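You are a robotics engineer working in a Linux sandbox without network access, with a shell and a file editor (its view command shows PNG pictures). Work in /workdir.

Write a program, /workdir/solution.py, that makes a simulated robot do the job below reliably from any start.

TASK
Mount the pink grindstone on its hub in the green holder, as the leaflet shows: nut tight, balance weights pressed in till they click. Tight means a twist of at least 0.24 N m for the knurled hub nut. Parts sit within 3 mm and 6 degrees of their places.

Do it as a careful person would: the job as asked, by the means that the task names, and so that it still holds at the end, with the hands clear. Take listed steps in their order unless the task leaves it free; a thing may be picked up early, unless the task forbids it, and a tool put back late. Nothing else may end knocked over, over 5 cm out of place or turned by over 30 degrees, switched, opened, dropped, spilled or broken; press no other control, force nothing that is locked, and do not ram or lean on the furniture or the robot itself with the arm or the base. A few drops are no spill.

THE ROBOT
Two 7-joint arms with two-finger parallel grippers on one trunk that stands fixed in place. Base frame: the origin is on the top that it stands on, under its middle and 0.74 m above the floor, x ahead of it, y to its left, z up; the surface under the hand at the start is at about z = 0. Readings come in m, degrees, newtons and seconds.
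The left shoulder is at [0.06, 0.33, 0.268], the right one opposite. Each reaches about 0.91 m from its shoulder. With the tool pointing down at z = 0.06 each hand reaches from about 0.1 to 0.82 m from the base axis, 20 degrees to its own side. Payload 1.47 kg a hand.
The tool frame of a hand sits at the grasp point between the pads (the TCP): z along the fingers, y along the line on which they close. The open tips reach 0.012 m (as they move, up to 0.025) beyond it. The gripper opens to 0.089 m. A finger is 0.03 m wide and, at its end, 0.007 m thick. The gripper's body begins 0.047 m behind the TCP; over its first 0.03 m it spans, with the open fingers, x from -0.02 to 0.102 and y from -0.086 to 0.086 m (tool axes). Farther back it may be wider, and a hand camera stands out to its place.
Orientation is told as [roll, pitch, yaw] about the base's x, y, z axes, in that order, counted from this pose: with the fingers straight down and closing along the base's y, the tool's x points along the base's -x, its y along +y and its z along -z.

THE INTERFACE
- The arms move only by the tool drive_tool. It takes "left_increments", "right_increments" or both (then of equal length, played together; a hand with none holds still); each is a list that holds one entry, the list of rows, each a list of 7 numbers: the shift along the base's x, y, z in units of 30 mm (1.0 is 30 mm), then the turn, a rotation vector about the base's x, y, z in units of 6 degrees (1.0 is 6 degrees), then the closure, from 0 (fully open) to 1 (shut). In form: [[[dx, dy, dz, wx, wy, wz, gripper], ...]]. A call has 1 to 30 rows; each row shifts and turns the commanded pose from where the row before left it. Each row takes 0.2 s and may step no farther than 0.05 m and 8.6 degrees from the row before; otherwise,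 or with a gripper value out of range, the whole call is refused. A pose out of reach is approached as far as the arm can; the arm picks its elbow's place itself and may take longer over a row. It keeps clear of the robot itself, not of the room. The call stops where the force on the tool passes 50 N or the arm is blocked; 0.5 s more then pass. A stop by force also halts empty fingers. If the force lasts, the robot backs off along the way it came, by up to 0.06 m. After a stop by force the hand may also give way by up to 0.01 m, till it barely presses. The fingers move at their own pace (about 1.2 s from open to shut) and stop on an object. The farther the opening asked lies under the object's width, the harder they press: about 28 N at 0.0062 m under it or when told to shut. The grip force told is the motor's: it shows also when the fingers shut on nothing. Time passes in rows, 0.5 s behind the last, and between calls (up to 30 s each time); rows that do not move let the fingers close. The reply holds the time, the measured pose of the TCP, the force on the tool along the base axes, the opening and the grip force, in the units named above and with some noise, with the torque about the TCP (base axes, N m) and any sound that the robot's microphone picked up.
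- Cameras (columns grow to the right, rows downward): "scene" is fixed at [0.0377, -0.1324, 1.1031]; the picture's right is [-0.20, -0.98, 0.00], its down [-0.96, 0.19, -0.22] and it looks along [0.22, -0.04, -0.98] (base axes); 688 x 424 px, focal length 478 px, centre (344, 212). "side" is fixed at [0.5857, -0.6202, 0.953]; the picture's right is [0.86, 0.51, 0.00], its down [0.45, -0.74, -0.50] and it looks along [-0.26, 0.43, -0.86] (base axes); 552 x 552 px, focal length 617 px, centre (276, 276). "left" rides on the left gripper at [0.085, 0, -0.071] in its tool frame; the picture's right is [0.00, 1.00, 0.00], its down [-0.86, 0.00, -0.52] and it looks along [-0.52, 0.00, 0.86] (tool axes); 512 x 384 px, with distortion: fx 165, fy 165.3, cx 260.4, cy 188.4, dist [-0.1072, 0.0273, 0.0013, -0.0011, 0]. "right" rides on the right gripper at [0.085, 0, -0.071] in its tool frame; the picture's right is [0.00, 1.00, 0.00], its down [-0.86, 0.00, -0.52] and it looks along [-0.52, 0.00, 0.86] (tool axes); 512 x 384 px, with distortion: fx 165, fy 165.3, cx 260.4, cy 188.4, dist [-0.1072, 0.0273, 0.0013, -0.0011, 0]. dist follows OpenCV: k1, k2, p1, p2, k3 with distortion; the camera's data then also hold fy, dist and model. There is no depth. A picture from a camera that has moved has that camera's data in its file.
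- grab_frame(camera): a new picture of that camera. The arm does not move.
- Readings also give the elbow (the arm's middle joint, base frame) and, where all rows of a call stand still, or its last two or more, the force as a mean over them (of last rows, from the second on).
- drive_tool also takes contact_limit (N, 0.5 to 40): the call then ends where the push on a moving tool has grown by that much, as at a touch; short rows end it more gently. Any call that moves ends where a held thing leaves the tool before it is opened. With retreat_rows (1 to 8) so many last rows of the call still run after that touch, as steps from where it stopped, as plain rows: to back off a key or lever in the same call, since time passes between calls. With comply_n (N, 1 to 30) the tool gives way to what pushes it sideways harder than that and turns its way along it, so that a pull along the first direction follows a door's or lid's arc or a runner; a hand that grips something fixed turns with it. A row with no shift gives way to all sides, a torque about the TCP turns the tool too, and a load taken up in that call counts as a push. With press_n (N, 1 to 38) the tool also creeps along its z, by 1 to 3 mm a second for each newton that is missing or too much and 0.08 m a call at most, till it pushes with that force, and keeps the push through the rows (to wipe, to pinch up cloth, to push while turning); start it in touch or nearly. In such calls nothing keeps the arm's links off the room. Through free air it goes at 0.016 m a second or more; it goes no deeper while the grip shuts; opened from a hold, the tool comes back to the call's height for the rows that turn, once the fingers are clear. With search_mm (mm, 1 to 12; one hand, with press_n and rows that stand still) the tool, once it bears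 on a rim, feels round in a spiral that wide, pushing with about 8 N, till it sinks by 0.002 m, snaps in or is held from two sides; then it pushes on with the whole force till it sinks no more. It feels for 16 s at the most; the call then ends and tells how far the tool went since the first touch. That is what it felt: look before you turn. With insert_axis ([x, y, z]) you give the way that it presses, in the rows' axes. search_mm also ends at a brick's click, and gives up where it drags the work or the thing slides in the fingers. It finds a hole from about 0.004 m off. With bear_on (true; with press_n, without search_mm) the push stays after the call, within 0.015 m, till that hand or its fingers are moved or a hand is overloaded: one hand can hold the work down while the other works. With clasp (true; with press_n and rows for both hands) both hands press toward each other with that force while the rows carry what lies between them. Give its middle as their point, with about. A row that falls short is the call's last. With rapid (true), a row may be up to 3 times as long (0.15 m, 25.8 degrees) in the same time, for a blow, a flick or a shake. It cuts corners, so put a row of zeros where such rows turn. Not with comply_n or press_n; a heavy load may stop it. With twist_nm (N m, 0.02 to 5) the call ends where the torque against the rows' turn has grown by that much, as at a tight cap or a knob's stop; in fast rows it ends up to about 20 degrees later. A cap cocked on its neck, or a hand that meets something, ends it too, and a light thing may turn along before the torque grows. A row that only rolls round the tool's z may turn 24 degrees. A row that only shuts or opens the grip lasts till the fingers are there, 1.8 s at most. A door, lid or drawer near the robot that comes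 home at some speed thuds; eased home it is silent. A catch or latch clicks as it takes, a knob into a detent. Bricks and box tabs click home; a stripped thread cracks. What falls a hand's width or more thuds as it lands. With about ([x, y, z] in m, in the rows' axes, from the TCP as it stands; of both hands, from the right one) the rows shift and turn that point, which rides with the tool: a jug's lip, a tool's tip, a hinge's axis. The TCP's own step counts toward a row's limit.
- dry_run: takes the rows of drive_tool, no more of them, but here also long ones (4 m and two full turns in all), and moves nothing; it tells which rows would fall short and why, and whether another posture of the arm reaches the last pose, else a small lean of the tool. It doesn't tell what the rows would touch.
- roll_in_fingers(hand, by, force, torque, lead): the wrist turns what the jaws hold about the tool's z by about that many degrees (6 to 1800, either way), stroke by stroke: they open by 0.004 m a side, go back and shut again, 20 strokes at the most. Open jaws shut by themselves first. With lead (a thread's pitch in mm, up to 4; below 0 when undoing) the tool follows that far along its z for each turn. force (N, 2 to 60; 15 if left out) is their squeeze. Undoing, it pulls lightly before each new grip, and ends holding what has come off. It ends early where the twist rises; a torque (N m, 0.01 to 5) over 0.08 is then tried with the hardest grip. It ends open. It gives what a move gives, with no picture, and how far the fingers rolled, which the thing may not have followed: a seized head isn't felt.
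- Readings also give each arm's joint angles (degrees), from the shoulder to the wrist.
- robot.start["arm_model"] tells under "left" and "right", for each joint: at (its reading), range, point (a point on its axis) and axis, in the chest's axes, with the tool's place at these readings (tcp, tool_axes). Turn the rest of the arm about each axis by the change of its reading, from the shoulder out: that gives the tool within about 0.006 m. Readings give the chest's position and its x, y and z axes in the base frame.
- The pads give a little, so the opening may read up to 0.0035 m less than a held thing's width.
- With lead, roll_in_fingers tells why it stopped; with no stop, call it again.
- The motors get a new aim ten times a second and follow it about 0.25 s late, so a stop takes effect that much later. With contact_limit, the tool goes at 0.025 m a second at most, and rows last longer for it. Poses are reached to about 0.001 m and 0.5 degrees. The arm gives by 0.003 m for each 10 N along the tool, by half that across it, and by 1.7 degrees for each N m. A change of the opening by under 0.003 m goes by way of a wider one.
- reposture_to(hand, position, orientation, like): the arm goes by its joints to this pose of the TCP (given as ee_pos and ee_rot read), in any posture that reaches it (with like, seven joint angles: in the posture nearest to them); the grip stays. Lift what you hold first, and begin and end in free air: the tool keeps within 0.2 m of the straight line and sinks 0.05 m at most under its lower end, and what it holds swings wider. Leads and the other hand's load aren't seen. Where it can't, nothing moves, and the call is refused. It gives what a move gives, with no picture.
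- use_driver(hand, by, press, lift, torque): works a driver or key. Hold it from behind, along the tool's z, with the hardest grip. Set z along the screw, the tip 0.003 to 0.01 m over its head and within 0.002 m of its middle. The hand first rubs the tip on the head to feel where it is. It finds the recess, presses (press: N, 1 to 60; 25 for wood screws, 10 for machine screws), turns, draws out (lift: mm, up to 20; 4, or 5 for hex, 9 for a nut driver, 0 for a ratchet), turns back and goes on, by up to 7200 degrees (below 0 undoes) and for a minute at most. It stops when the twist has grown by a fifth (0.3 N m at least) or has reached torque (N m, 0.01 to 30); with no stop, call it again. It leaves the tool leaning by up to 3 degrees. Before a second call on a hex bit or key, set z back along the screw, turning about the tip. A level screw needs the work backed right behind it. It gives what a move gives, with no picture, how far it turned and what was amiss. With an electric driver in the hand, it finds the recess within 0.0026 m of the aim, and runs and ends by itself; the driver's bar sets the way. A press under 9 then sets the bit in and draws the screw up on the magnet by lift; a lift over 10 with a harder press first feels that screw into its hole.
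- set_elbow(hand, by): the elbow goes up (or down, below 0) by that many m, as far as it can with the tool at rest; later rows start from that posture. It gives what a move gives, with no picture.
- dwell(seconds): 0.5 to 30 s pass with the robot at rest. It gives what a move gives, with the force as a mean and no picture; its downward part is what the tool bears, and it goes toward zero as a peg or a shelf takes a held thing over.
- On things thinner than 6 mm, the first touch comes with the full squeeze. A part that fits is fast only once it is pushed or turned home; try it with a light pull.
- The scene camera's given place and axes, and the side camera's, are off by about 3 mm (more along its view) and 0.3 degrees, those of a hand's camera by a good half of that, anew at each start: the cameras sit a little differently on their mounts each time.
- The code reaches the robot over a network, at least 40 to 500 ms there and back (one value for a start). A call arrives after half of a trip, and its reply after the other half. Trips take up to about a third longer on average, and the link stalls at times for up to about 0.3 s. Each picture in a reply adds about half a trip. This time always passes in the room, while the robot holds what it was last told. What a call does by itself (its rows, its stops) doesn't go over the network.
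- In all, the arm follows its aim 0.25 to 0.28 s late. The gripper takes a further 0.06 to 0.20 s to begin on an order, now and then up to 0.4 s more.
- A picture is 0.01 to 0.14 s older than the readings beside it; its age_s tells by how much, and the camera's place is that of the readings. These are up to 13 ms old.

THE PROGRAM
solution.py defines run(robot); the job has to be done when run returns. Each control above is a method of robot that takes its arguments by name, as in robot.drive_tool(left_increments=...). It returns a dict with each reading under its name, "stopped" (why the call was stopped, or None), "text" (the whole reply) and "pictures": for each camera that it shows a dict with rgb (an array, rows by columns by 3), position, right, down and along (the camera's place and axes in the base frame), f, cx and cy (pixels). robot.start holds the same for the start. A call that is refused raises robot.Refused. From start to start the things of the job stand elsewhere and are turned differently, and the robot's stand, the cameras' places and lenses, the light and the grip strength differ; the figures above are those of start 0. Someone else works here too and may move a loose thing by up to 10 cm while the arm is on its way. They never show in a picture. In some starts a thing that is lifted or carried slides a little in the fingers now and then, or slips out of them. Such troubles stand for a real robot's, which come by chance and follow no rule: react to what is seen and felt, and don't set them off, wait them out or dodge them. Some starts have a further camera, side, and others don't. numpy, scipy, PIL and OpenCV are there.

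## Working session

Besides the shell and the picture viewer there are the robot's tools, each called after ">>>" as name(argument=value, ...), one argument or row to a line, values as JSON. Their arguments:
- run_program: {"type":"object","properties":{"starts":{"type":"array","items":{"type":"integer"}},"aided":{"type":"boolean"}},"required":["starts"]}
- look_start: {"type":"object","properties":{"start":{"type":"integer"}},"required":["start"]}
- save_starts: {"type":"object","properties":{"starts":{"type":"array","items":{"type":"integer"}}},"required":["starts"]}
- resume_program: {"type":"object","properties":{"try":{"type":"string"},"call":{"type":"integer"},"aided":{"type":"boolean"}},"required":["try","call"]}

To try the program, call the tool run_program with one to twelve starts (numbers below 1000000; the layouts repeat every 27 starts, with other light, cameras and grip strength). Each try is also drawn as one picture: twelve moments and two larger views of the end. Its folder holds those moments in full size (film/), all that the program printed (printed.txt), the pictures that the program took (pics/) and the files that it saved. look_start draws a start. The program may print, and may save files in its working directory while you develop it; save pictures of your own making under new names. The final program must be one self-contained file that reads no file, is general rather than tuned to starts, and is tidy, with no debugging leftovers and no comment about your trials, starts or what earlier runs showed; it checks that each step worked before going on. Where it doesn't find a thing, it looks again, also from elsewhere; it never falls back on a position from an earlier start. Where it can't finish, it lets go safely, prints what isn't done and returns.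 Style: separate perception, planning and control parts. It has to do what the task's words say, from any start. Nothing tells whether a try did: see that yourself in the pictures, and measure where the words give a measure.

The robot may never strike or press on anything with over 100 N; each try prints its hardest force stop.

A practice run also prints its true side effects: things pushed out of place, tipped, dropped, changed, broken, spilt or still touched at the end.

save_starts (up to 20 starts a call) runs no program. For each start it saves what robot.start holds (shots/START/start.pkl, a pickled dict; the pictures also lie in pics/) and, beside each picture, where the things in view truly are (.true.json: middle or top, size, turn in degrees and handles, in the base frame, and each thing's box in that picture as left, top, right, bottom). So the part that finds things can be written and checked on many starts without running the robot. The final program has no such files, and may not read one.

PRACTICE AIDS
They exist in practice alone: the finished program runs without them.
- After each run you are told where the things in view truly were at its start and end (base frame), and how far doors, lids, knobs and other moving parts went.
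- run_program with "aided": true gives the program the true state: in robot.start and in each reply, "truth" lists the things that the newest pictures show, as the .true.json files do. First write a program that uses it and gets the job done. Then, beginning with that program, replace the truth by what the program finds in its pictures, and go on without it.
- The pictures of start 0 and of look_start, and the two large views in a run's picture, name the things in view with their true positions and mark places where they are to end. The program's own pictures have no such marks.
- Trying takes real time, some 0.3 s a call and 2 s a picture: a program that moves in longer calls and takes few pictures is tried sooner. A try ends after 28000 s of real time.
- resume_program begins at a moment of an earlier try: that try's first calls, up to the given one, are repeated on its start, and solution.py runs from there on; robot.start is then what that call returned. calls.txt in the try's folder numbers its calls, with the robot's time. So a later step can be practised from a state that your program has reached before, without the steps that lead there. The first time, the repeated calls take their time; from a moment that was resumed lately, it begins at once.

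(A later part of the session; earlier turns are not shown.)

```bash
cd /workdir; cat src/p5*.py
```

```text
# ======================================================================================
# Planning: grips, postures and ways that keep clear of everything else
# ======================================================================================

YAWS = np.arange(0.0, 360.0, 15.0)
CARRY_HEIGHT = STUD_TOP + 0.022
JAW_ROOM = 0.014
LIFT_OFF = 0.008
CRADLE_PITCH = 33.0
FIXTURE_SIZES = {"crate": (0.103, 0.15, 0.103, 0.014), "block": (0.0625, 0.017, 0.011, 0.003),
                 "board": (0.08, 0.03, 0.006, 0.003)}


def part_spheres(part):
    """Points all over a part."""
    points = []
    for radius, bottom, top in part.shape.sections:
        for circle in spaced(0, radius, 0.012)[1:]:
            around = heading(spaced(0, 360, np.degrees((0.004 if circle == radius else 0.012) / circle))[1:])
            points += [around * circle + height * UP
                       for height in (spaced(bottom, top, 0.016) if circle == radius else [top])]
    return spheres(np.vstack(points) @ part.frame.T + part.foot, 0.0)


def stand_spheres(part):
    """The rest or the peg that a part lies on."""
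    around = 0.026 * heading(YAWS) if part.kind == "stone" else 0.008 * heading(YAWS[::3])
    return spheres(part.foot + np.vstack([around - 0.008 * UP, 0.3 * around]), 0.008)


def slab_spheres(place, half_x, half_y, top, radius):
    step = max(0.008, 2 * radius)
    return spheres(place.to_base(lattice(spaced(-half_x, half_x, step), spaced(-half_y, half_y, step),
                                         spaced(0, top, 0.05)[1:])), radius)


@dataclass
class Bench:
    """All that is known of the bench."""
    holder: Place
    leaflet: Place
    posts: list
    parts: list = field(default_factory=list)
    fixtures: dict = field(default_factory=dict)
    stands: list = field(default_factory=list)
    surveyed: bool = False

    def loose(self, kind=None):
        return [part for part in self.parts if not part.mounted and kind in (None, part.kind)]

    def stack(self, kind=None):
        return [part for part in self.parts if part.mounted and kind in (None, part.kind)]

    def unmounted(self, kind):
        return COUNTS[kind] - len(self.stack(kind))

    def note(self, found):
        """Takes in newly seen loose parts; one too many of a kind replaces the nearest that was not seen."""
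        self.parts = [part for part in self.parts if part.mounted or not any(
            new.kind == part.kind and level_gap(new.middle, part.middle) < 0.012 for new in found)]
        unseen = self.loose()
        self.parts += found
        for kind in COUNTS:
            news = [new.middle for new in found if new.kind == kind]
            while len(self.loose(kind)) > self.unmounted(kind):
                self.parts.remove(min((part for part in self.loose(kind) if part in unseen),
                                      key=lambda part: level_gap(np.array(news), part.middle).min()))
        for part in found:
            if abs(part.foot[2] - STAND_HEIGHTS.get(part.kind, np.inf)) < 0.002:
                stand = stand_spheres(part)
                self.stands = [old for old in self.stands if level_gap(old[0], stand[0]) > 0.005] + [stand]

    def bounds(self):
        corners = self.holder.to_base(lattice(BENCH_DEPTH, BENCH_WIDTH, [0.0]))
        return corners.min(axis=0), corners.max(axis=0)

    def open_at(self, points):
        """Where neither the leaflet nor the robot takes up the bench."""
        local = self.leaflet.to_local(points)
        free = self.covers(points, 0.02) & ((local[..., 0] < 0) | (np.abs(local[..., 1]) > LEAFLET_WIDTH / 2 + 0.01))
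        for post in self.posts:
            free &= level_gap(points, post) > 0.068
        return free

    def levels(self, kind, points):
        """The heights at which a loose part may rest, each with where that is."""
        aside = level_gap(points, self.holder.origin)
        yield 0.0, np.abs(self.holder.to_local(points)[..., :2]).max(axis=-1) > PLATE_HALF
        if kind in STAND_HEIGHTS:
            yield STAND_HEIGHTS[kind], aside > PLATE_HALF
        if self.stack("stone"):
            yield UPPER_BLOTTER_SEAT, (aside > SHAPES["flange"].radius + 0.004) & (aside < SHAPES["stone"].radius)

    def covers(self, points, margin):
        local = self.holder.to_local(points)
        return ((local[..., 0] > BENCH_DEPTH[0] + margin) & (local[..., 0] < BENCH_DEPTH[1] - margin)
                & (local[..., 1] > BENCH_WIDTH[0] + margin) & (local[..., 1] < BENCH_WIDTH[1] - margin))

    def wall_room(self, points):
        """Distance from the walls behind and to the right, and from the things on the next bench."""
        local = self.holder.to_local(points)
        return np.min([BENCH_DEPTH[1] - local[..., 0], local[..., 1] - BENCH_WIDTH[0],
                       BENCH_WIDTH[1] + 0.3 - local[..., 1]], axis=0)

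    def obstacles(self, without=()):
        sheet = lattice(spaced(-LEAFLET_WIDTH / 2, LEAFLET_WIDTH / 2, 0.02), spaced(0, LEAFLET_LENGTH, 0.02))
        rows = [MAST, spheres(self.leaflet.to_base(leaflet_points(*sheet.T)), 0.014),
                slab_spheres(self.holder, PLATE_HALF, PLATE_HALF, PLATE_TOP, 0.0),
                slab_spheres(self.holder, COLLAR_HALF, COLLAR_HALF, COLLAR_TOP, 0.0),
                spheres(self.holder.to_base(lattice([-0.044, 0.044], [-0.044, 0.044], [PLATE_TOP])), 0.007)]
        rows += [slab_spheres(place, *FIXTURE_SIZES[name]) for name, place in self.fixtures.items()]
        if not self.surveyed:
            blanket = lattice(spaced(*BENCH_DEPTH, 0.04), spaced(*BENCH_WIDTH, 0.04), [0.055])
            rows.append(spheres(self.holder.to_base(blanket + np.outer(blanket[:, 0] > 0.2, 0.045 * UP)), 0.02))
        return np.vstack(rows + self.stands + [part_spheres(part) for part in self.parts if part not in without])


@dataclass
class Stance:
    """A pose of a hand in free air, with the arm's posture there."""
    hand: str
    position: np.ndarray
    rotation: np.ndarray
    joints: np.ndarray
    cost: float = 0.0


@dataclass
class Cradle:
    """How both hands hold the stone, which is too wide for one: the open fingers slope in towards it.

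    `touch` is the height of the fingertips' corners over the stone's underside. Below zero the stone
    lies on the fingers; above zero, for where there is no room beneath, they clasp its side.
    On the way to the holder the whole hold turns by `swing`.
    """
    opening: float
    touch: float
    bearings: dict
    swing: float = 0.0

    @property
    def half_angle(self):
        return np.degrees(np.arcsin(self.opening / SHAPES["stone"].grip_width))

    @property
    def underlap(self):
        return max(-self.touch, 0) * np.tan(np.radians(CRADLE_PITCH))

    @property
    def free_gap(self):
        return self.underlap + 0.005

    def pose(self, hand, foot, gap):
        """A hand's pose at `gap` from a stone."""
        bearing = self.bearings[hand]
        rotation = tool_rotation(CRADLE_PITCH, bearing)
        reach = SHAPES["stone"].radius * np.cos(np.radians(self.half_angle)) - self.underlap + gap
        corner = [FINGER_HALF, 0.0, tip_depth(self.opening)]
        return foot + reach * heading(bearing) + self.touch * UP - rotation @ corner, rotation


def carried(foot):
    """The point over a place at the height at which parts are carried."""
    return foot * [1, 1, 0] + CARRY_HEIGHT * UP


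def backing(rotations, rise):
    """The way back along the fingers that raises the hand by so much."""
    return rotations[..., 2] * rise / np.minimum(rotations[..., 2:, 2], -0.4)


def pitch_of(held):
    """The tool's pitch at which a held part is upright."""
    return np.degrees(np.arctan2(held.axis[0], -held.axis[2]))


def held_part(kind, pitch, across, height):
    """A part in the tool's axes: its axis meets the fingers' ends at `across`, at `height` over its foot."""
    axis = tool_rotation(pitch, 0.0).T @ UP
    return Part(kind, np.array([across, 0.0, tip_depth(SHAPES[kind].grip_width)]) - height * axis, axis)


def grips(part):
    """Ways to hold a part such that it can be mounted from there, the best first, each with a cost."""
    if part.kind == "weight":
        # Near the fingers' side, and leaning away from it: the nut stands right beside the hole.
        for lean, side in itertools.product((45, 35) if part.lying else (0, 15, 28, 40), (1, -1)):
            across = FINGER_HALF - 0.005 / np.cos(np.radians(lean))
            sink = (FINGER_HALF + across) * np.sin(np.radians(lean))
            height = 0.0125 if part.lying else max(0.0105, 0.002 + sink)
            yield held_part("weight", side * lean, side * across, height), 0 if part.lying else (lean / 22) ** 2
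        return
    lowest = {"hub": 0.029, "flange": 0.0025, "nut": 0.005, "blotter": -min(0.004, part.foot[2] - 0.0003)}[part.kind]
    for pitch in (0, 15, -15, 30, -30, 45, -45):
        across = -0.009 * np.clip(pitch / 30, -1, 1)
        height = lowest + (FINGER_HALF - abs(across)) * np.sin(np.radians(abs(pitch)))
        yield held_part(part.kind, pitch, across, height), (pitch / 25) ** 2


def level_grips(part):
    """Ways to hold a lying part from above, only to lay it down elsewhere."""
    _, bottom, top = part.shape.sections[part.shape.gripped]
    beneath = part.foot + part.axis * (bottom + top) / 2 - (part.shape.grip_width / 2 - 0.0015) * UP
    for pitch, flip in itertools.product((0, 15, -15, 30, -30, 45, -45), (0, 180)):
        rotation, across = tool_rotation(pitch, azimuth(part.axis) + flip), -0.009 * np.clip(pitch / 30, -1, 1)
        ends = beneath + (FINGER_HALF - abs(across)) * np.sin(np.radians(abs(pitch))) * UP
        position = ends - rotation @ [across, 0.0, tip_depth(part.shape.grip_width)]
        yield part.seen_from(rotation, position), (pitch / 25) ** 2


def pick_rotations(part, held):
    """Tool axes with which a part that lies as it does comes to be held in the given way."""
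    if not part.lying:
        return tool_rotation(pitch_of(held), YAWS)
    along = azimuth(part.axis)
    return part.frame @ tool_rotation(pitch_of(held), np.array([along, along + 180]))


def crowding(clearance, least=0.002):
    """The cost of passing close to something."""
    return np.where(clearance < least, np.inf, 3 * np.exp(-np.maximum(clearance - least, 0) / 0.005))


class Planner:
    def __init__(self, chains, bench):
        self.chains, self.bench = chains, bench
        self.columns = np.vstack([chain.column for chain in chains.values()])

    def obstacles(self, without=()):
        return np.vstack([self.bench.obstacles(without), self.columns])

    def obstacles_round_stack(self):
        obstacles = self.obstacles([part for part in self.bench.parts
                                    if level_gap(part.middle, self.bench.holder.origin) < 0.03])
        return obstacles[level_gap(obstacles[:, :3], self.bench.holder.origin) > 0.045]

    def arm_spheres(self, hand, joints):
        """Spheres that hold an arm and its hand in all the given postures."""
        chain = self.chains[hand]
        tcp, tool, _, _ = chain.forward(joints)
        rows = [spheres(tcp + tool @ centre, radius) for centre, radius in (
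            ([0, 0, -0.01], 0.06), ([0, 0, -0.08], 0.085), ([0, 0, -0.15], 0.06), (CAMERA_IN_TOOL, 0.045))]
        return np.vstack(rows + [chain.links(joints).reshape(-1, 4)])

    def clearance(self, hand, positions, rotations, joints, boxes, obstacles, held=None):
        """For each pose, the least distance of arm, hand and held part from the obstacles."""
        centres, halves = boxes.mean(axis=1), (boxes[:, 1] - boxes[:, 0]) / 2
        chain = self.chains[hand]
        apart = np.vstack([obstacles[level_gap(obstacles[:, :3], chain.shoulder) > 0.001],
                           spheres(self.chains[other(hand)].shoulder + np.outer([0.05, 0.2], UP), 0.14)])
        least = []
        for position, rotation, links in zip(positions, rotations, chain.links(joints)):
            local = (obstacles[:, :3] - position) @ rotation
            near = np.linalg.norm(local - [0, 0, -0.09], axis=1) - obstacles[:, 3] < 0.23
            local, radii = local[near], obstacles[near, 3]
            beyond = np.abs(local[:, None] - centres) - halves
            gaps = [np.linalg.norm(np.maximum(beyond, 0), axis=2).min(axis=1) - radii,
                    sphere_gaps(links, apart), self.bench.wall_room(links[:, :3]) - links[:, 3],
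                    self.bench.wall_room(centres @ rotation.T + position) - 0.05]
            floors = position[2] + centres @ rotation[2] - halves @ np.abs(rotation[2])
            gaps.append(np.where(floors > 0, floors + 0.05 * (boxes[:, 0, 2] > -0.035), floors))
            if held is not None:
                along = (local - held.foot) @ held.axis
                aside = np.linalg.norm(np.cross(local - held.foot, held.axis), axis=1)
                gaps += [np.hypot(np.maximum(aside - radius, 0), along - np.clip(along, bottom, top)) - radii + 0.0015
                         for radius, bottom, top in held.shape.sections]
            least.append(np.concatenate(gaps).min())
        return np.array(least)

    def postures(self, hand, positions, rotations):
        """For each pose the easiest posture, and its strain."""
        chain = self.chains[hand]
        seeds = chain.seed(positions, rotations)
        seeds = np.vstack([seeds, seeds * [1, 1, 1, 1, 1, 1, -1]])
        joints, strain = chain.solve(np.tile(positions, (2, 1)), np.tile(rotations, (2, 1, 1)), seeds)
        best = np.arange(len(positions)) + len(positions) * strain.reshape(2, -1).argmin(axis=0)
        return joints[best], strain[best]

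    def stances(self, hand, positions, rotations, ways, boxes, obstacles, held=None, least=0.002):
        """The stances at `ways` from the poses from which the hand can go straight to them."""
        low, strain = self.postures(hand, positions, rotations)
        reached = np.isfinite(strain)
        if not reached.any():
            return []
        positions, rotations, ways, low, strain = (
            values[reached] for values in (positions, rotations, ways + 0 * positions, low, strain))
        high, high_strain = self.chains[hand].solve(positions + ways, rotations, low)
        room = np.min([self.clearance(hand, positions + share * ways, rotations, low + share * (high - low),
                                      boxes, obstacles, held if share > 0.1 else None)
                       for share in ((0.0, 0.12, 0.25, 0.42, 0.6, 1.0) if ways.any() else (0.0,))], axis=0)
        costs = np.maximum(strain, high_strain) + crowding(room, least) + (np.abs(high - low).max(axis=1) / 50) ** 4
        return [Stance(hand, *entry) for entry in zip(positions + ways, rotations, high, costs) if entry[-1] < 8]

    def placings(self, hand, held, seats):
        """Stances above the seats (foot and tool yaw) from which a held part can be set down upright."""
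        feet, yaws = (np.array(column) for column in zip(*seats))
        rotations, width = tool_rotation(pitch_of(held), yaws), held.shape.grip_width
        return self.stances(hand, feet - rotations @ held.foot, rotations, carried(feet) - feet,
                            hand_boxes(width, width + JAW_ROOM), self.obstacles_round_stack())

    def pickings(self, hand, part, held):
        rotations, width = pick_rotations(part, held), part.shape.grip_width
        beneath = self.bench.stack() if level_gap(part.foot, self.bench.holder.origin) < 0.012 else []
        return self.stances(hand, part.foot - rotations @ held.foot, rotations,
                            backing(rotations, max(CARRY_HEIGHT - part.foot[2], 0.05)),
                            hand_boxes(width, width + JAW_ROOM), self.obstacles([part] + beneath), held)

    def picking(self, part, ways, onward=None, spoilt=()):
        """The best stance above a part and which of the ways to grip it from there, or None.

        `onward` gives for a hand and a grip the stances that the part may go to; `spoilt` are stances that failed.
        """
        best = None
        for (held, grip_cost), hand in itertools.product(ways, HANDS):
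            if best is not None and best[0].cost <= grip_cost + 0.1:
                break
            stances = [replace(stance, cost=stance.cost + 4 * sum(alike(stance, bad) for bad in spoilt))
                       for stance in self.pickings(hand, part, held)]
            later = [stance.cost for stance in onward(hand, held)] if stances and onward else [0.0]
            if stances and later:
                stance = cheapest(stances)
                stance.cost += grip_cost + min(later)
                if best is None or stance.cost < best[0].cost:
                    best = stance, held
        return best

    def pressings(self, point, yaws, opening):
        """Stances over the stack from which the fingertips can go straight down to a point."""
        positions = np.tile(point + tip_depth(opening) * UP, (len(yaws), 1))
        return [stance for hand in HANDS for stance in self.stances(
            hand, positions, tool_rotation(0.0, yaws), carried(point) + 0.01 * UP - point,
            hand_boxes(opening, opening + JAW_ROOM), self.obstacles_round_stack())]

    def later_effort(self, part):
        """The cost of taking up a part for mounting once the stone is on the hub."""
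        stone = Part("stone", self.bench.holder.origin + STONE_SEAT * UP, mounted=True)
        parts = [known for known in self.bench.parts if known.kind != "stone"] + [stone]
        plan = Planner(self.chains, replace(self.bench, parts=parts)).picking(part, grips(part))
        return plan[0].cost if plan else np.inf

    def handy_places(self, part):
        """A part as it would rest at spots with room all round, from where it is easy to take again."""
        spots = self.bench.holder.to_base(lattice(spaced(-0.16, 0.1, 0.02), spaced(-0.3, 0.4, 0.02), [0.0]))
        obstacles = self.obstacles([part])
        room = sphere_gaps(spheres(spots, 0.0), obstacles[obstacles[:, 2] < 0.25] * [1, 1, 0, 1])
        way = level_gap(spots, self.bench.holder.origin)
        merit = np.minimum(room, 0.09) - 0.05 * (way + level_gap(spots, part.middle)) - (way < 0.17)
        places = []
        for _ in range(4):
            spot = spots[merit.argmax()]
            merit[level_gap(spots, spot) < 0.05] -= 1
            places += lying_poses(part.kind, spot, 90.0) if part.lying else [Part(part.kind, spot)]
        return sorted(places, key=self.later_effort)[:len(places) // 4 + 1]

    def swing(self, stance, centre, angle, opening):
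        """The easier of the two turns by an angle about the vertical through a centre, or None."""
        boxes, obstacles, costs = hand_boxes(opening, opening + JAW_ROOM), self.obstacles_round_stack(), {}
        for whole in (angle, -angle):
            joints, costs[whole] = stance.joints[None], 0.0
            for rotation in turn(np.outer(np.linspace(0, whole, 8), UP))[:, None]:
                pose = centre + rotation @ (stance.position - centre), rotation @ stance.rotation
                joints, strain = self.chains[stance.hand].solve(*pose, joints)
                room = self.clearance(stance.hand, *pose, joints, boxes, obstacles)
                costs[whole] = max(costs[whole], (strain + crowding(room))[0])
        best = min(costs, key=costs.get)
        return best if costs[best] < 6 else None

    def outlooks(self, hand, eyes, pitches, opening, yaws=YAWS):
        """Stances that put the hand's camera at one of the given places, the first ones for choice."""
        found = []
        for rank, eye in enumerate(eyes):
            rotations = np.vstack([tool_rotation(pitch, yaws) for pitch in pitches])
            stances = self.stances(hand, eye - rotations @ CAMERA_IN_TOOL, rotations, np.zeros(3),
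                                   hand_boxes(opening, opening), self.obstacles(), least=0.012)
            found += [replace(stance, cost=stance.cost + 0.5 * rank) for stance in stances]
            if found and cheapest(found).cost < 0.5 * (rank + 1):
                break
        return found

    def rests(self, hand):
        """Stances high up and near the shoulder."""
        bearings = np.arange(-120.0, 121.0, 20.0)
        positions = self.chains[hand].shoulder + 0.27 * heading(bearings) + 0.04 * UP
        return self.stances(hand, positions, tool_rotation(0.0, bearings + 180), np.zeros(3),
                            hand_boxes(0.0, FULL_OPENING), self.obstacles(), least=0.03)

    def routes(self, start, goal, opening, held, others):
        """Lists of stances by which an arm gets to a goal with room to spare, the shortest first."""
        hand, chain = goal.hand, self.chains[goal.hand]
        obstacles, boxes = np.vstack([self.obstacles(), others]), hand_boxes(opening, opening)
        nodes, checked = [start, goal], {}

        def clear(first, second):
            if (first, second) not in checked:
                joints = sweep([nodes[first].joints, nodes[second].joints])
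                positions, rotations, _, _ = chain.forward(joints)
                room = self.clearance(hand, positions, rotations, joints, boxes, obstacles, held)
                checked[first, second] = room.min() >= min(0.015, room[0] - 0.003 if first == 0 else 1,
                                                           room[-1] - 0.003 if second == 1 else 1)
            return checked[first, second]

        if clear(0, 1):
            yield [goal]
        for end, rise in itertools.product((start, goal), (0.05, 0.12, 0.2)):
            joints, strain = chain.solve(end.position[None] + rise * UP, end.rotation[None], end.joints[None])
            if np.isfinite(strain[0]):
                nodes.append(Stance(hand, end.position + rise * UP, end.rotation, joints[0]))
        nodes += self.rests(hand)[::2]
        lengths = [[60 + np.abs(a.joints - b.joints) @ [1, 1, 1, 1, 0.5, 0.5, 0.3] for b in nodes] for a in nodes]
        ways = [(0, *vias, 1) for count in (1, 2, 3) for vias in itertools.permutations(range(2, len(nodes)), count)]
        for way in sorted(ways, key=lambda way: sum(lengths[a][b] for a, b in zip(way, way[1:]))):
            if all(clear(a, b) for a, b in zip(way, way[1:])):
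                yield [nodes[index] for index in way[1:]]

    def cradle_costs(self, cradle, foot, obstacles):
        """The cost of holding the stone at a place, for each pair of the cradle's bearings."""
        boxes, top = hand_boxes(cradle.opening, cradle.opening), carried(foot)
        costs, links = [], []
        for hand in HANDS:
            joints, strain = self.postures(hand, *cradle.pose(hand, top, cradle.free_gap))
            room = np.inf
            for share, gap in ((1.0, cradle.free_gap), (0.4, cradle.free_gap), (0.0, cradle.free_gap), (0.0, 0.0)):
                positions, rotations = cradle.pose(hand, foot + share * (top - foot), gap)
                joints, more = self.chains[hand].solve(positions, rotations, joints)
                strain = np.maximum(strain, more)
                room = np.minimum(room, self.clearance(hand, positions, rotations, joints, boxes, obstacles))
            costs.append(strain + crowding(room))
            links.append(self.chains[hand].links(joints))
        between = np.array([[sphere_gaps(left, right).min() for right in links[1]] for left in links[0]])
        return costs[0][:, None] + costs[1] + crowding(between / 4)

    def cradling(self, stone, spoilt=()):
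        """The best way to take the stone to the holder between both hands, or None."""
        bearings = np.arange(0.0, 181.0, 5.0)
        seat = self.bench.holder.origin + (STONE_SEAT - 0.006) * UP
        best, best_cost = None, 16.0
        for (touch, extra), opening in itertools.product(((-0.005, 0.0), (0.007, 3.5)), (0.085, 0.068, 0.052)):
            if best_cost < extra + 1.5:
                break
            cradle = Cradle(opening, touch, {"left": bearings, "right": bearings + 180})
            stance_angle = cradle.half_angle - np.abs(bearings[:, None] - bearings) / 2
            taking = (self.cradle_costs(cradle, stone.foot, self.obstacles([stone])) + extra
                      + np.where(stance_angle > 10, (np.maximum(32 - stance_angle, 0) / 12) ** 2, np.inf)
                      + np.abs(bearings[:, None] - bearings) / 20)
            for bad in spoilt:
                taking[np.abs(bearings - bad.bearings["left"]) < 12] += 4
            setting = self.cradle_costs(cradle, seat, self.obstacles(self.bench.stack() + [stone]))
            setting = np.pad(setting, len(bearings), constant_values=np.inf)
            for steps in range(-14, 15):
                window = slice(len(bearings) + steps, 2 * len(bearings) + steps)
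                costs = taking + setting[window, window] + abs(steps) / 7
                if costs.min() < best_cost:
                    left, right = bearings[list(np.unravel_index(costs.argmin(), costs.shape))]
                    best = Cradle(opening, touch, {"left": left, "right": right + 180}, 5.0 * steps)
                    best_cost = costs.min()
        return best

    def stance_at(self, hand, position, rotation):
        return Stance(hand, position, rotation, self.postures(hand, position[None], rotation[None])[0][0])


def sphere_gaps(first, second):
    """For each of the first spheres, the gap to the nearest of the second."""
    return (cdist(first[:, :3], second[:, :3]) - second[:, 3]).min(axis=1) - first[:, 3]


def sweep(postures):
    """Postures along straight ways of the joints from one to the next."""
    return np.vstack([np.linspace(a, b, 3 + int(np.abs((b - a) * [1, 1, 1, 1, 0.6, 0.6, 0.3]).max() / 4))
                      for a, b in zip(postures, postures[1:])])


def cheapest(stances):
    return min(stances, key=lambda stance: stance.cost)


def by_cost(stances, joints):
    """The stances in order of cost, with the way there from the given postures of the arms."""
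    return sorted(stances, key=lambda stance: stance.cost + np.abs(stance.joints - joints[stance.hand]).max() / 300)


def alike(first, second):
    return first.hand == second.hand and np.trace(first.rotation.T @ second.rotation) > 2.8
```

```bash
cd /workdir; cat src/p6*.py src/p7*.py
```

```text
# ======================================================================================
# Control: the robot's moves and readings
# ======================================================================================

ROW_SECONDS, ROW_SHIFT, ROW_TURN, MOST_ROWS = 0.2, 0.03, 6.0, 30


def eased(count):
    """Shares of a way, row by row, that start and end gently and then rest for a row."""
    share = np.append(np.arange(1, count + 1) / count, 1.0)
    return share * share * (3 - 2 * share)


class Rig:
    """The robot with its latest readings."""

    def __init__(self, robot):
        self.robot, self.state = robot, robot.start
        self.chains = {hand: Chain(robot.start, hand) for hand in HANDS}
        self.asked_opening = {hand: self.opening(hand) for hand in HANDS}
        self.mounts = {hand: self.mount(hand, robot.start["pictures"][hand]) for hand in HANDS}
        self.mount_errors, self.bench_colours = {}, {}
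        self.sounds = []

    def position(self, hand):
        return np.array(self.state[hand + "_ee_pos"])

    def rotation(self, hand):
        return Rotation.from_euler("xyz", self.state[hand + "_ee_rot"], degrees=True).as_matrix() @ TOOL_DOWN

    def pose(self, hand):
        return self.position(hand), self.rotation(hand)

    def opening(self, hand):
        return float(np.clip(self.state[hand + "_gripper_width"], 0, FULL_OPENING))

    def force(self, hand):
        return np.array(self.state[hand + "_contact_force"])

    def moment(self, hand):
        return np.array(self.state[hand + "_moment"])

    def joints(self):
        return {hand: np.array(self.state[hand + "_joint angles"]) for hand in HANDS}

    def stance(self, hand):
        return Stance(hand, *self.pose(hand), self.joints()[hand])

    def call(self, control, **arguments):
        """Calls a control, keeps its readings and sounds, and gives its reply."""
        reply = getattr(self.robot, control)(**arguments)
        self.state = {**self.state, **reply}
        self.sounds += [line for line in reply["text"].splitlines() if line.startswith("heard")]
        return reply

    def mount(self, hand, picture):
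        """The place and the axes of a hand's camera in the tool's axes."""
        position, rotation = self.pose(hand)
        return np.array([picture["position"] - position] + [picture[axis] for axis in CAMERA_AXES]) @ rotation

    def view(self, camera, picture):
        if camera in HANDS:
            position, rotation = self.pose(camera)
            offset, *axes = self.mounts[camera] @ rotation.T
            picture = {**picture, **dict(zip(CAMERA_AXES, axes)), "position": position + offset}
        links = np.vstack([MAST] + [np.vstack([self.chains[hand].column, self.chains[hand].links(joints)[0]])
                                    for hand, joints in self.joints().items()])
        hands = [(*self.pose(hand), hand_boxes(self.opening(hand), self.opening(hand))) for hand in HANDS]
        view = View(camera, picture, links, hands, self.bench_colours.get(camera))
        self.bench_colours[camera] = view.bench_colour
        view.remount(self.mount_errors.get(camera, np.zeros(6)))
        return view

    def look(self, *cameras):
        """New views, taken with the arms at rest."""
        self.rest()
        return [self.view(camera, self.call("grab_frame", camera=camera)["pictures"][camera]) for camera in cameras]

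    def rest(self, seconds=0.5):
        self.call("dwell", seconds=seconds)

    def rows(self, hand, positions, rotations):
        """The rows that take a hand from where it is through the given poses."""
        positions = np.vstack([self.position(hand), positions])
        rotations = np.concatenate([self.rotation(hand)[None], rotations])
        turns = Rotation.from_matrix(rotations[1:] @ rotations[:-1].transpose(0, 2, 1)).as_rotvec(degrees=True)
        closure = np.full(len(turns), 1 - self.asked_opening[hand] / FULL_OPENING)
        return np.column_stack([np.diff(positions, axis=0) / ROW_SHIFT, turns / ROW_TURN, closure]).tolist()

    def follow(self, paths, **options):
        """Takes each hand along its path of poses; gives the reason if that was stopped."""
        rows = {hand: self.rows(hand, *path) for hand, path in paths.items()}
        for first in range(0, len(next(iter(rows.values()))), MOST_ROWS):
            batch = {hand + "_increments": [rows[hand][first:first + MOST_ROWS]] for hand in rows}
            stopped = self.call("drive_tool", **batch, **options)["stopped"]
            if stopped:
                return stopped
        return None

    def line(self, hand, position, rotation, shares):
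        start, axes = self.pose(hand)
        twist = np.zeros(3) if rotation is None else Rotation.from_matrix(rotation @ axes.T).as_rotvec(degrees=True)
        return start + np.outer(shares, position - start), turn(np.outer(shares, twist)) @ axes

    def move(self, hand, position, rotation=None, speed=0.1, **options):
        """A straight move that starts and ends gently."""
        angle = 0.0 if rotation is None else Rotation.from_matrix(rotation @ self.rotation(hand).T).magnitude()
        count = max(np.linalg.norm(position - self.position(hand)) / (speed * ROW_SECONDS), np.degrees(angle) / 4.5)
        return self.follow({hand: self.line(hand, position, rotation, eased(int(count) + 2))}, **options)

    def align(self, hand, position, rotation, speed=0.1, **options):
        """A move, and further ones that take out what the arm has lagged behind."""
        for _ in range(3):
            stopped = self.move(hand, position, rotation, speed, **options)
            if stopped or np.linalg.norm((position - self.position(hand)) * [1, 1, 0.6]) < 0.0008:
                break
        return stopped

    def shift(self, hand, way, **options):
        return self.move(hand, self.position(hand) + way, **options)

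    def move_both(self, ways, speed, **options):
        """Shifts both hands together, each by its own way."""
        shares = eased(int(max(map(np.linalg.norm, ways.values())) / (speed * ROW_SECONDS)) + 2)
        return self.follow({hand: self.line(hand, self.position(hand) + ways[hand], None, np.append(shares, 1.0))
                            for hand in HANDS}, **options)

    def carry(self, centre, way, twist, speed, **options):
        """Moves both hands as one body that shifts by a way and turns about a centre."""
        shares = eased(int(max(np.linalg.norm(way) / (speed * ROW_SECONDS), np.linalg.norm(twist) / 2.5)) + 2)
        turns, centres = turn(np.outer(shares, twist)), centre + np.outer(shares, way)
        return self.follow({hand: (centres + turns @ (self.position(hand) - centre), turns @ self.rotation(hand))
                            for hand in HANDS}, **options)

    def feel(self, hands, way, force, speed=0.008):
        """Moves hands at an even pace till a touch; tells whether there was one."""
        count = int(np.linalg.norm(way) / (speed * ROW_SECONDS)) + 1
        shares = np.arange(1, count + 1) / count
        paths = {hand: self.line(hand, self.position(hand) + way, None, shares) for hand in hands}
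        return self.follow(paths, contact_limit=force) is not None

    def stand(self, hand, count, **options):
        """Rows that do not move."""
        return self.follow({hand: self.line(hand, self.position(hand), None, np.ones(count))}, **options)

    def set_opening(self, hand, opening):
        opening = float(np.clip(opening, 0, FULL_OPENING))
        if abs(opening - self.asked_opening[hand]) > 1e-4:
            self.asked_opening[hand] = opening
            self.stand(hand, 1)

    def screw(self, hand, torque):
        """Rolls a nut down its thread till something stops it; tells whether that was the torque."""
        for _ in range(5):
            stopped = self.call("roll_in_fingers", hand=hand, by=1800, force=20, torque=torque,
                                lead=THREAD_LEAD_MM)["stopped"]
            if stopped:
                break
        self.asked_opening[hand] = self.opening(hand)
        return "rose to the torque" in (stopped or "")

    def heard_click(self):
        """Whether a catch has snapped in, and not popped out again, since the sounds were cleared."""
        catches = [sound for sound in self.sounds if "snap" in sound or "pop" in sound]
        return bool(catches) and catches[-1].rfind("snap") > catches[-1].rfind("pop")

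    def reaches(self, hand, position, rotation):
        """Whether the robot itself finds a straight move within its reach."""
        rows = self.rows(hand, *self.line(hand, position, rotation, np.linspace(0.1, 1, 10)))
        return "every row is in reach" in self.robot.dry_run(**{hand + "_increments": [rows]})["text"]

    def reposture(self, stance):
        """Goes to a stance by the joints; tells whether the robot took that on."""
        hand = stance.hand
        angles = Rotation.from_matrix(stance.rotation @ TOOL_DOWN).as_euler("xyz", degrees=True)
        try:
            self.call("reposture_to", hand=hand, position=stance.position.tolist(),
                      orientation=angles.tolist(), like=stance.joints.tolist())
        except self.robot.Refused:
            return False
        return True

    def feel_way(self, stance):
        """Takes the tool slowly along the way that the joints would make to a stance, till any touch."""
        joints = self.joints()[stance.hand]
        count = int(np.abs(stance.joints - joints).sum() / 2.5) + 2
        positions, rotations, _, _ = self.chains[stance.hand].forward(np.linspace(joints, stance.joints, count))
        positions += np.linspace(self.position(stance.hand) - positions[0], stance.position - positions[-1], count)
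        self.follow({stance.hand: (positions, rotations)}, contact_limit=10)
        return True

    def is_at(self, stance):
        return (np.linalg.norm(self.position(stance.hand) - stance.position) < 0.005
                and alike(self.stance(stance.hand), stance))


class Pilot:
    """Takes the arms from stance to stance, and keeps track of what they hold."""

    def __init__(self, rig, planner):
        self.rig, self.planner = rig, planner
        self.held = dict.fromkeys(HANDS)

    def reach(self, goal, other_stays=False):
        """Goes to a stance; tells whether the hand got there."""
        hand, rig = goal.hand, self.rig
        for travel in (rig.reposture, rig.feel_way):
            idle = self.planner.arm_spheres(other(hand), rig.joints()[other(hand)])
            routes = self.planner.routes(rig.stance(hand), goal, rig.opening(hand), self.held[hand],
                                         idle if other_stays else idle[:0])
            for route in itertools.islice(routes, 6):
                if not other_stays:
                    postures = sweep([rig.joints()[hand]] + [stance.joints for stance in route])
                    swept = self.planner.arm_spheres(hand, postures)
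                    self.make_way(other(hand), np.vstack([swept, swept - [0, 0, 0.1, 0]]))
                if travel(route[0]):
                    for before, stance in zip(route, route[1:]):
                        self.check_hold(hand)
                        if not (rig.is_at(before) and travel(stance)):
                            break
                    self.check_hold(hand)
                    if rig.is_at(goal):
                        return True
                    break
        return False

    def reach_any(self, stances, other_stays=False):
        """Goes to the cheapest of the stances that can be reached; gives it, or None."""
        ranked = by_cost(stances, self.rig.joints())
        return next((stance for stance in ranked[:5] if self.reach(stance, other_stays)), None)

    def holds(self, hand):
        """Whether the opening still fits the held part."""
        return -0.0024 < self.rig.opening(hand) - self.held[hand].shape.grip_width < 0.003

    def check_hold(self, hand):
        if self.held[hand] and not self.holds(hand):
            raise Setback(f"the {self.held[hand].kind} slipped out of the {hand} hand")

    def make_way(self, hand, needed):
        """Moves an idle arm aside if it is near the space that the other one needs."""
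        def room(stance):
            return min(sphere_gaps(self.planner.arm_spheres(hand, stance.joints), needed).min(), 0.12)

        present = room(self.rig.stance(hand))
        if present < 0.05:
            self.reach_any([replace(rest, cost=rest.cost - 30 * room(rest)) for rest in self.planner.rests(hand)
                            if room(rest) > present + 0.01], other_stays=True)


# ======================================================================================
# The job
# ======================================================================================

SURVEY_SIDES = {"left": (0.38, 0.2), "right": (-0.33, -0.17)}


def find_bench(rig):
    """The holder and the leaflet, with the views that showed them."""
    cameras = list(rig.robot.start["pictures"])
    views = [rig.view(camera, picture) for camera, picture in rig.robot.start["pictures"].items()]
    for _ in range(4):
        holder = find_holder(views)
        leaflet = holder and find_leaflet(views, holder)
        if leaflet:
            holder.yaw = leaflet.yaw + wrap(holder.yaw - leaflet.yaw, 90)
            return Bench(holder, leaflet, [np.zeros(3)] + [chain.shoulder for chain in rig.chains.values()]), views
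        for hand in HANDS:
            homeward = unit((rig.chains[hand].shoulder - rig.position(hand)) * [1, 1, 0])
            rig.shift(hand, 0.05 * homeward + 0.02 * UP, contact_limit=8)
        views += rig.look(*cameras)
    raise Trouble("no picture shows the holder and the leaflet")


class Scout:
    """Takes the cameras to where they show what is needed, and keeps the knowledge of the bench fresh."""

    def __init__(self, pilot):
        self.pilot, self.rig, self.planner, self.bench = pilot, pilot.rig, pilot.planner, pilot.planner.bench
        self.doubted = set()

    def look(self, *cameras):
        views = self.rig.look(*cameras)
        for view in views:
            view.screens = list(self.bench.parts)
        return views

    def look_from(self, eyes, hands=HANDS, pitches=(5, 20), yaws=YAWS):
        """A view from one of the given places, if a hand gets to any."""
        stance = self.pilot.reach_any([stance for hand in hands for stance in self.planner.outlooks(
            hand, eyes, pitches, self.rig.opening(hand), yaws)])
        return self.look(stance.hand) if stance else []

    def look_over(self, hand, depth, side):
        """A view from high over a place in the holder's axes, or from nearer to the holder."""
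        places = [[depth * (2 * share - 1), side * share, 0.27] for share in (1.0, 0.85, 0.7, 0.5)]
        return self.look_from(self.bench.holder.to_base(places), [hand])

    def survey(self, views):
        """Calibrates the hands' cameras on the holder and finds everything on the bench."""
        bench = self.bench
        for hand, sides in SURVEY_SIDES.items():
            for side in sides:
                views += self.look_over(hand, -0.04, side)
            views += self.circle_holder(hand)
        bench.holder, self.rig.mount_errors = calibrate(views, bench.holder)
        for view in views:
            view.remount(self.rig.mount_errors.get(view.camera, np.zeros(6)))
        bench.leaflet = find_leaflet(views, bench.holder) or bench.leaflet
        bench.fixtures = find_fixtures(bench, views)
        bench.note(find_loose_parts(bench, views, *bench.bounds()))
        if any(len(bench.loose(kind)) < count for kind, count in COUNTS.items()):
            self.search_bench()
        bench.surveyed = True

    def circle_holder(self, hand):
        """Close views of the holder from four sides, in turn along the fingers and from straight above."""
        rotations, views = tool_rotation(0.0, YAWS), []
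        wrists = np.copysign(1, self.rig.joints()[hand][6]) * np.array([135, 45, -45, -135])
        for wrist, aside in zip(wrists, (0.06, 0.0, 0.06, 0.0)):
            stances = self.planner.stances(
                hand, self.bench.holder.origin + 0.105 * UP - aside * rotations[:, :, 0], rotations, np.zeros(3),
                hand_boxes(FULL_OPENING, FULL_OPENING), self.planner.obstacles(), least=0.012)
            if self.pilot.reach_any([replace(stance, cost=abs(stance.joints[6] - wrist)) for stance in stances]):
                views += self.look(hand)
        return views

    def search_bench(self):
        views = [view for hand, sides in SURVEY_SIDES.items() for side in (1.1 * sides[0], 0.6 * sides[1])
                 for depth in (-0.14, 0.08) for view in self.look_over(hand, depth, side)]
        self.bench.note(find_loose_parts(self.bench, views, *self.bench.bounds()))

    def search_near(self, point):
        """Looks afresh, from three sides, at the bench around a point."""
        point, inward, views = point * [1, 1, 0], self.bench.holder.origin - point * [1, 1, 0], []
        for offset in 0.085 * heading(self.bench.holder.yaw + np.array([70.0, 180.0, 290.0])):
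            views += self.look_from([point + offset + share * inward + 0.24 * UP for share in (0.0, 0.25, 0.5)])
        self.bench.note(find_loose_parts(self.bench, views, point - 0.18, point + 0.18))

    def lose(self, part):
        """Forgets a part that is not where it was thought to be, and looks for it."""
        if part in self.bench.parts:
            self.bench.parts.remove(part)
        self.search_near(part.middle)

    def loose(self, kind):
        """The loose parts of a kind; at least one."""
        if not self.bench.loose(kind):
            self.search_bench()
        if not self.bench.loose(kind):
            raise Trouble(f"no loose {kind} is to be seen in a pose from which it can be mounted")
        return self.bench.loose(kind)

    @staticmethod
    def confirm(part, views):
        """Makes a part's place more exact; false if the views show that it is not there."""
        if not best_views(views, part.middle):
            return True
        seen, support = fit_resting(views, [part], 0.004)
        if support < LEAST_SUPPORT[part.kind]:
            return False
        part.foot, part.axis = seen.foot, seen.axis
        return True

    def expect(self, part, views):
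        """Makes sure that a part and its neighbours are where they are thought to be, or else looks for them."""
        if not self.confirm(part, views):
            self.lose(part)
            raise Setback(f"the {part.kind} is no longer where it was seen")
        strays = [stray for stray in self.strayed(views, part.middle) if stray.kind not in self.doubted]
        if strays:
            self.doubted.add(strays[0].kind)
            self.search_near(strays[0].middle)
            raise Setback(f"a {strays[0].kind} nearby did not show where it was seen")

    def strayed(self, views, point):
        """The loose parts near a point that the views should show plainly, but do not."""
        def plain(part):
            points = part_spheres(part)[::5, :3]
            return any(in_sight(view, points, part.kind).all() for view in best_views(views, part.middle))

        return [part for part in self.bench.loose() if level_gap(part.middle, point) < 0.2 and plain(part)
                and fit_resting(views, [part], 0.004)[1] < 0.8 * LEAST_SUPPORT[part.kind]]

    def circle_stack(self, count):
        """Close views of the stack from several sides, with the nearer hand."""
        hand = min(HANDS, key=lambda hand: np.linalg.norm(self.rig.position(hand) - self.bench.holder.origin))
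        views, first = [], azimuth(self.rig.rotation(hand)[:, 0])
        for bearing in first + np.arange(count) * 120.0:
            eyes = [self.bench.holder.origin + 0.05 * heading(bearing + swerve) + 0.225 * UP for swerve in (0, 35, -35)]
            views += self.look_from(eyes, [hand], (0,), bearing + np.array([180.0, 150.0, 210.0]))
        if len(views) < 2:
            views += self.look(hand)
        return views
```

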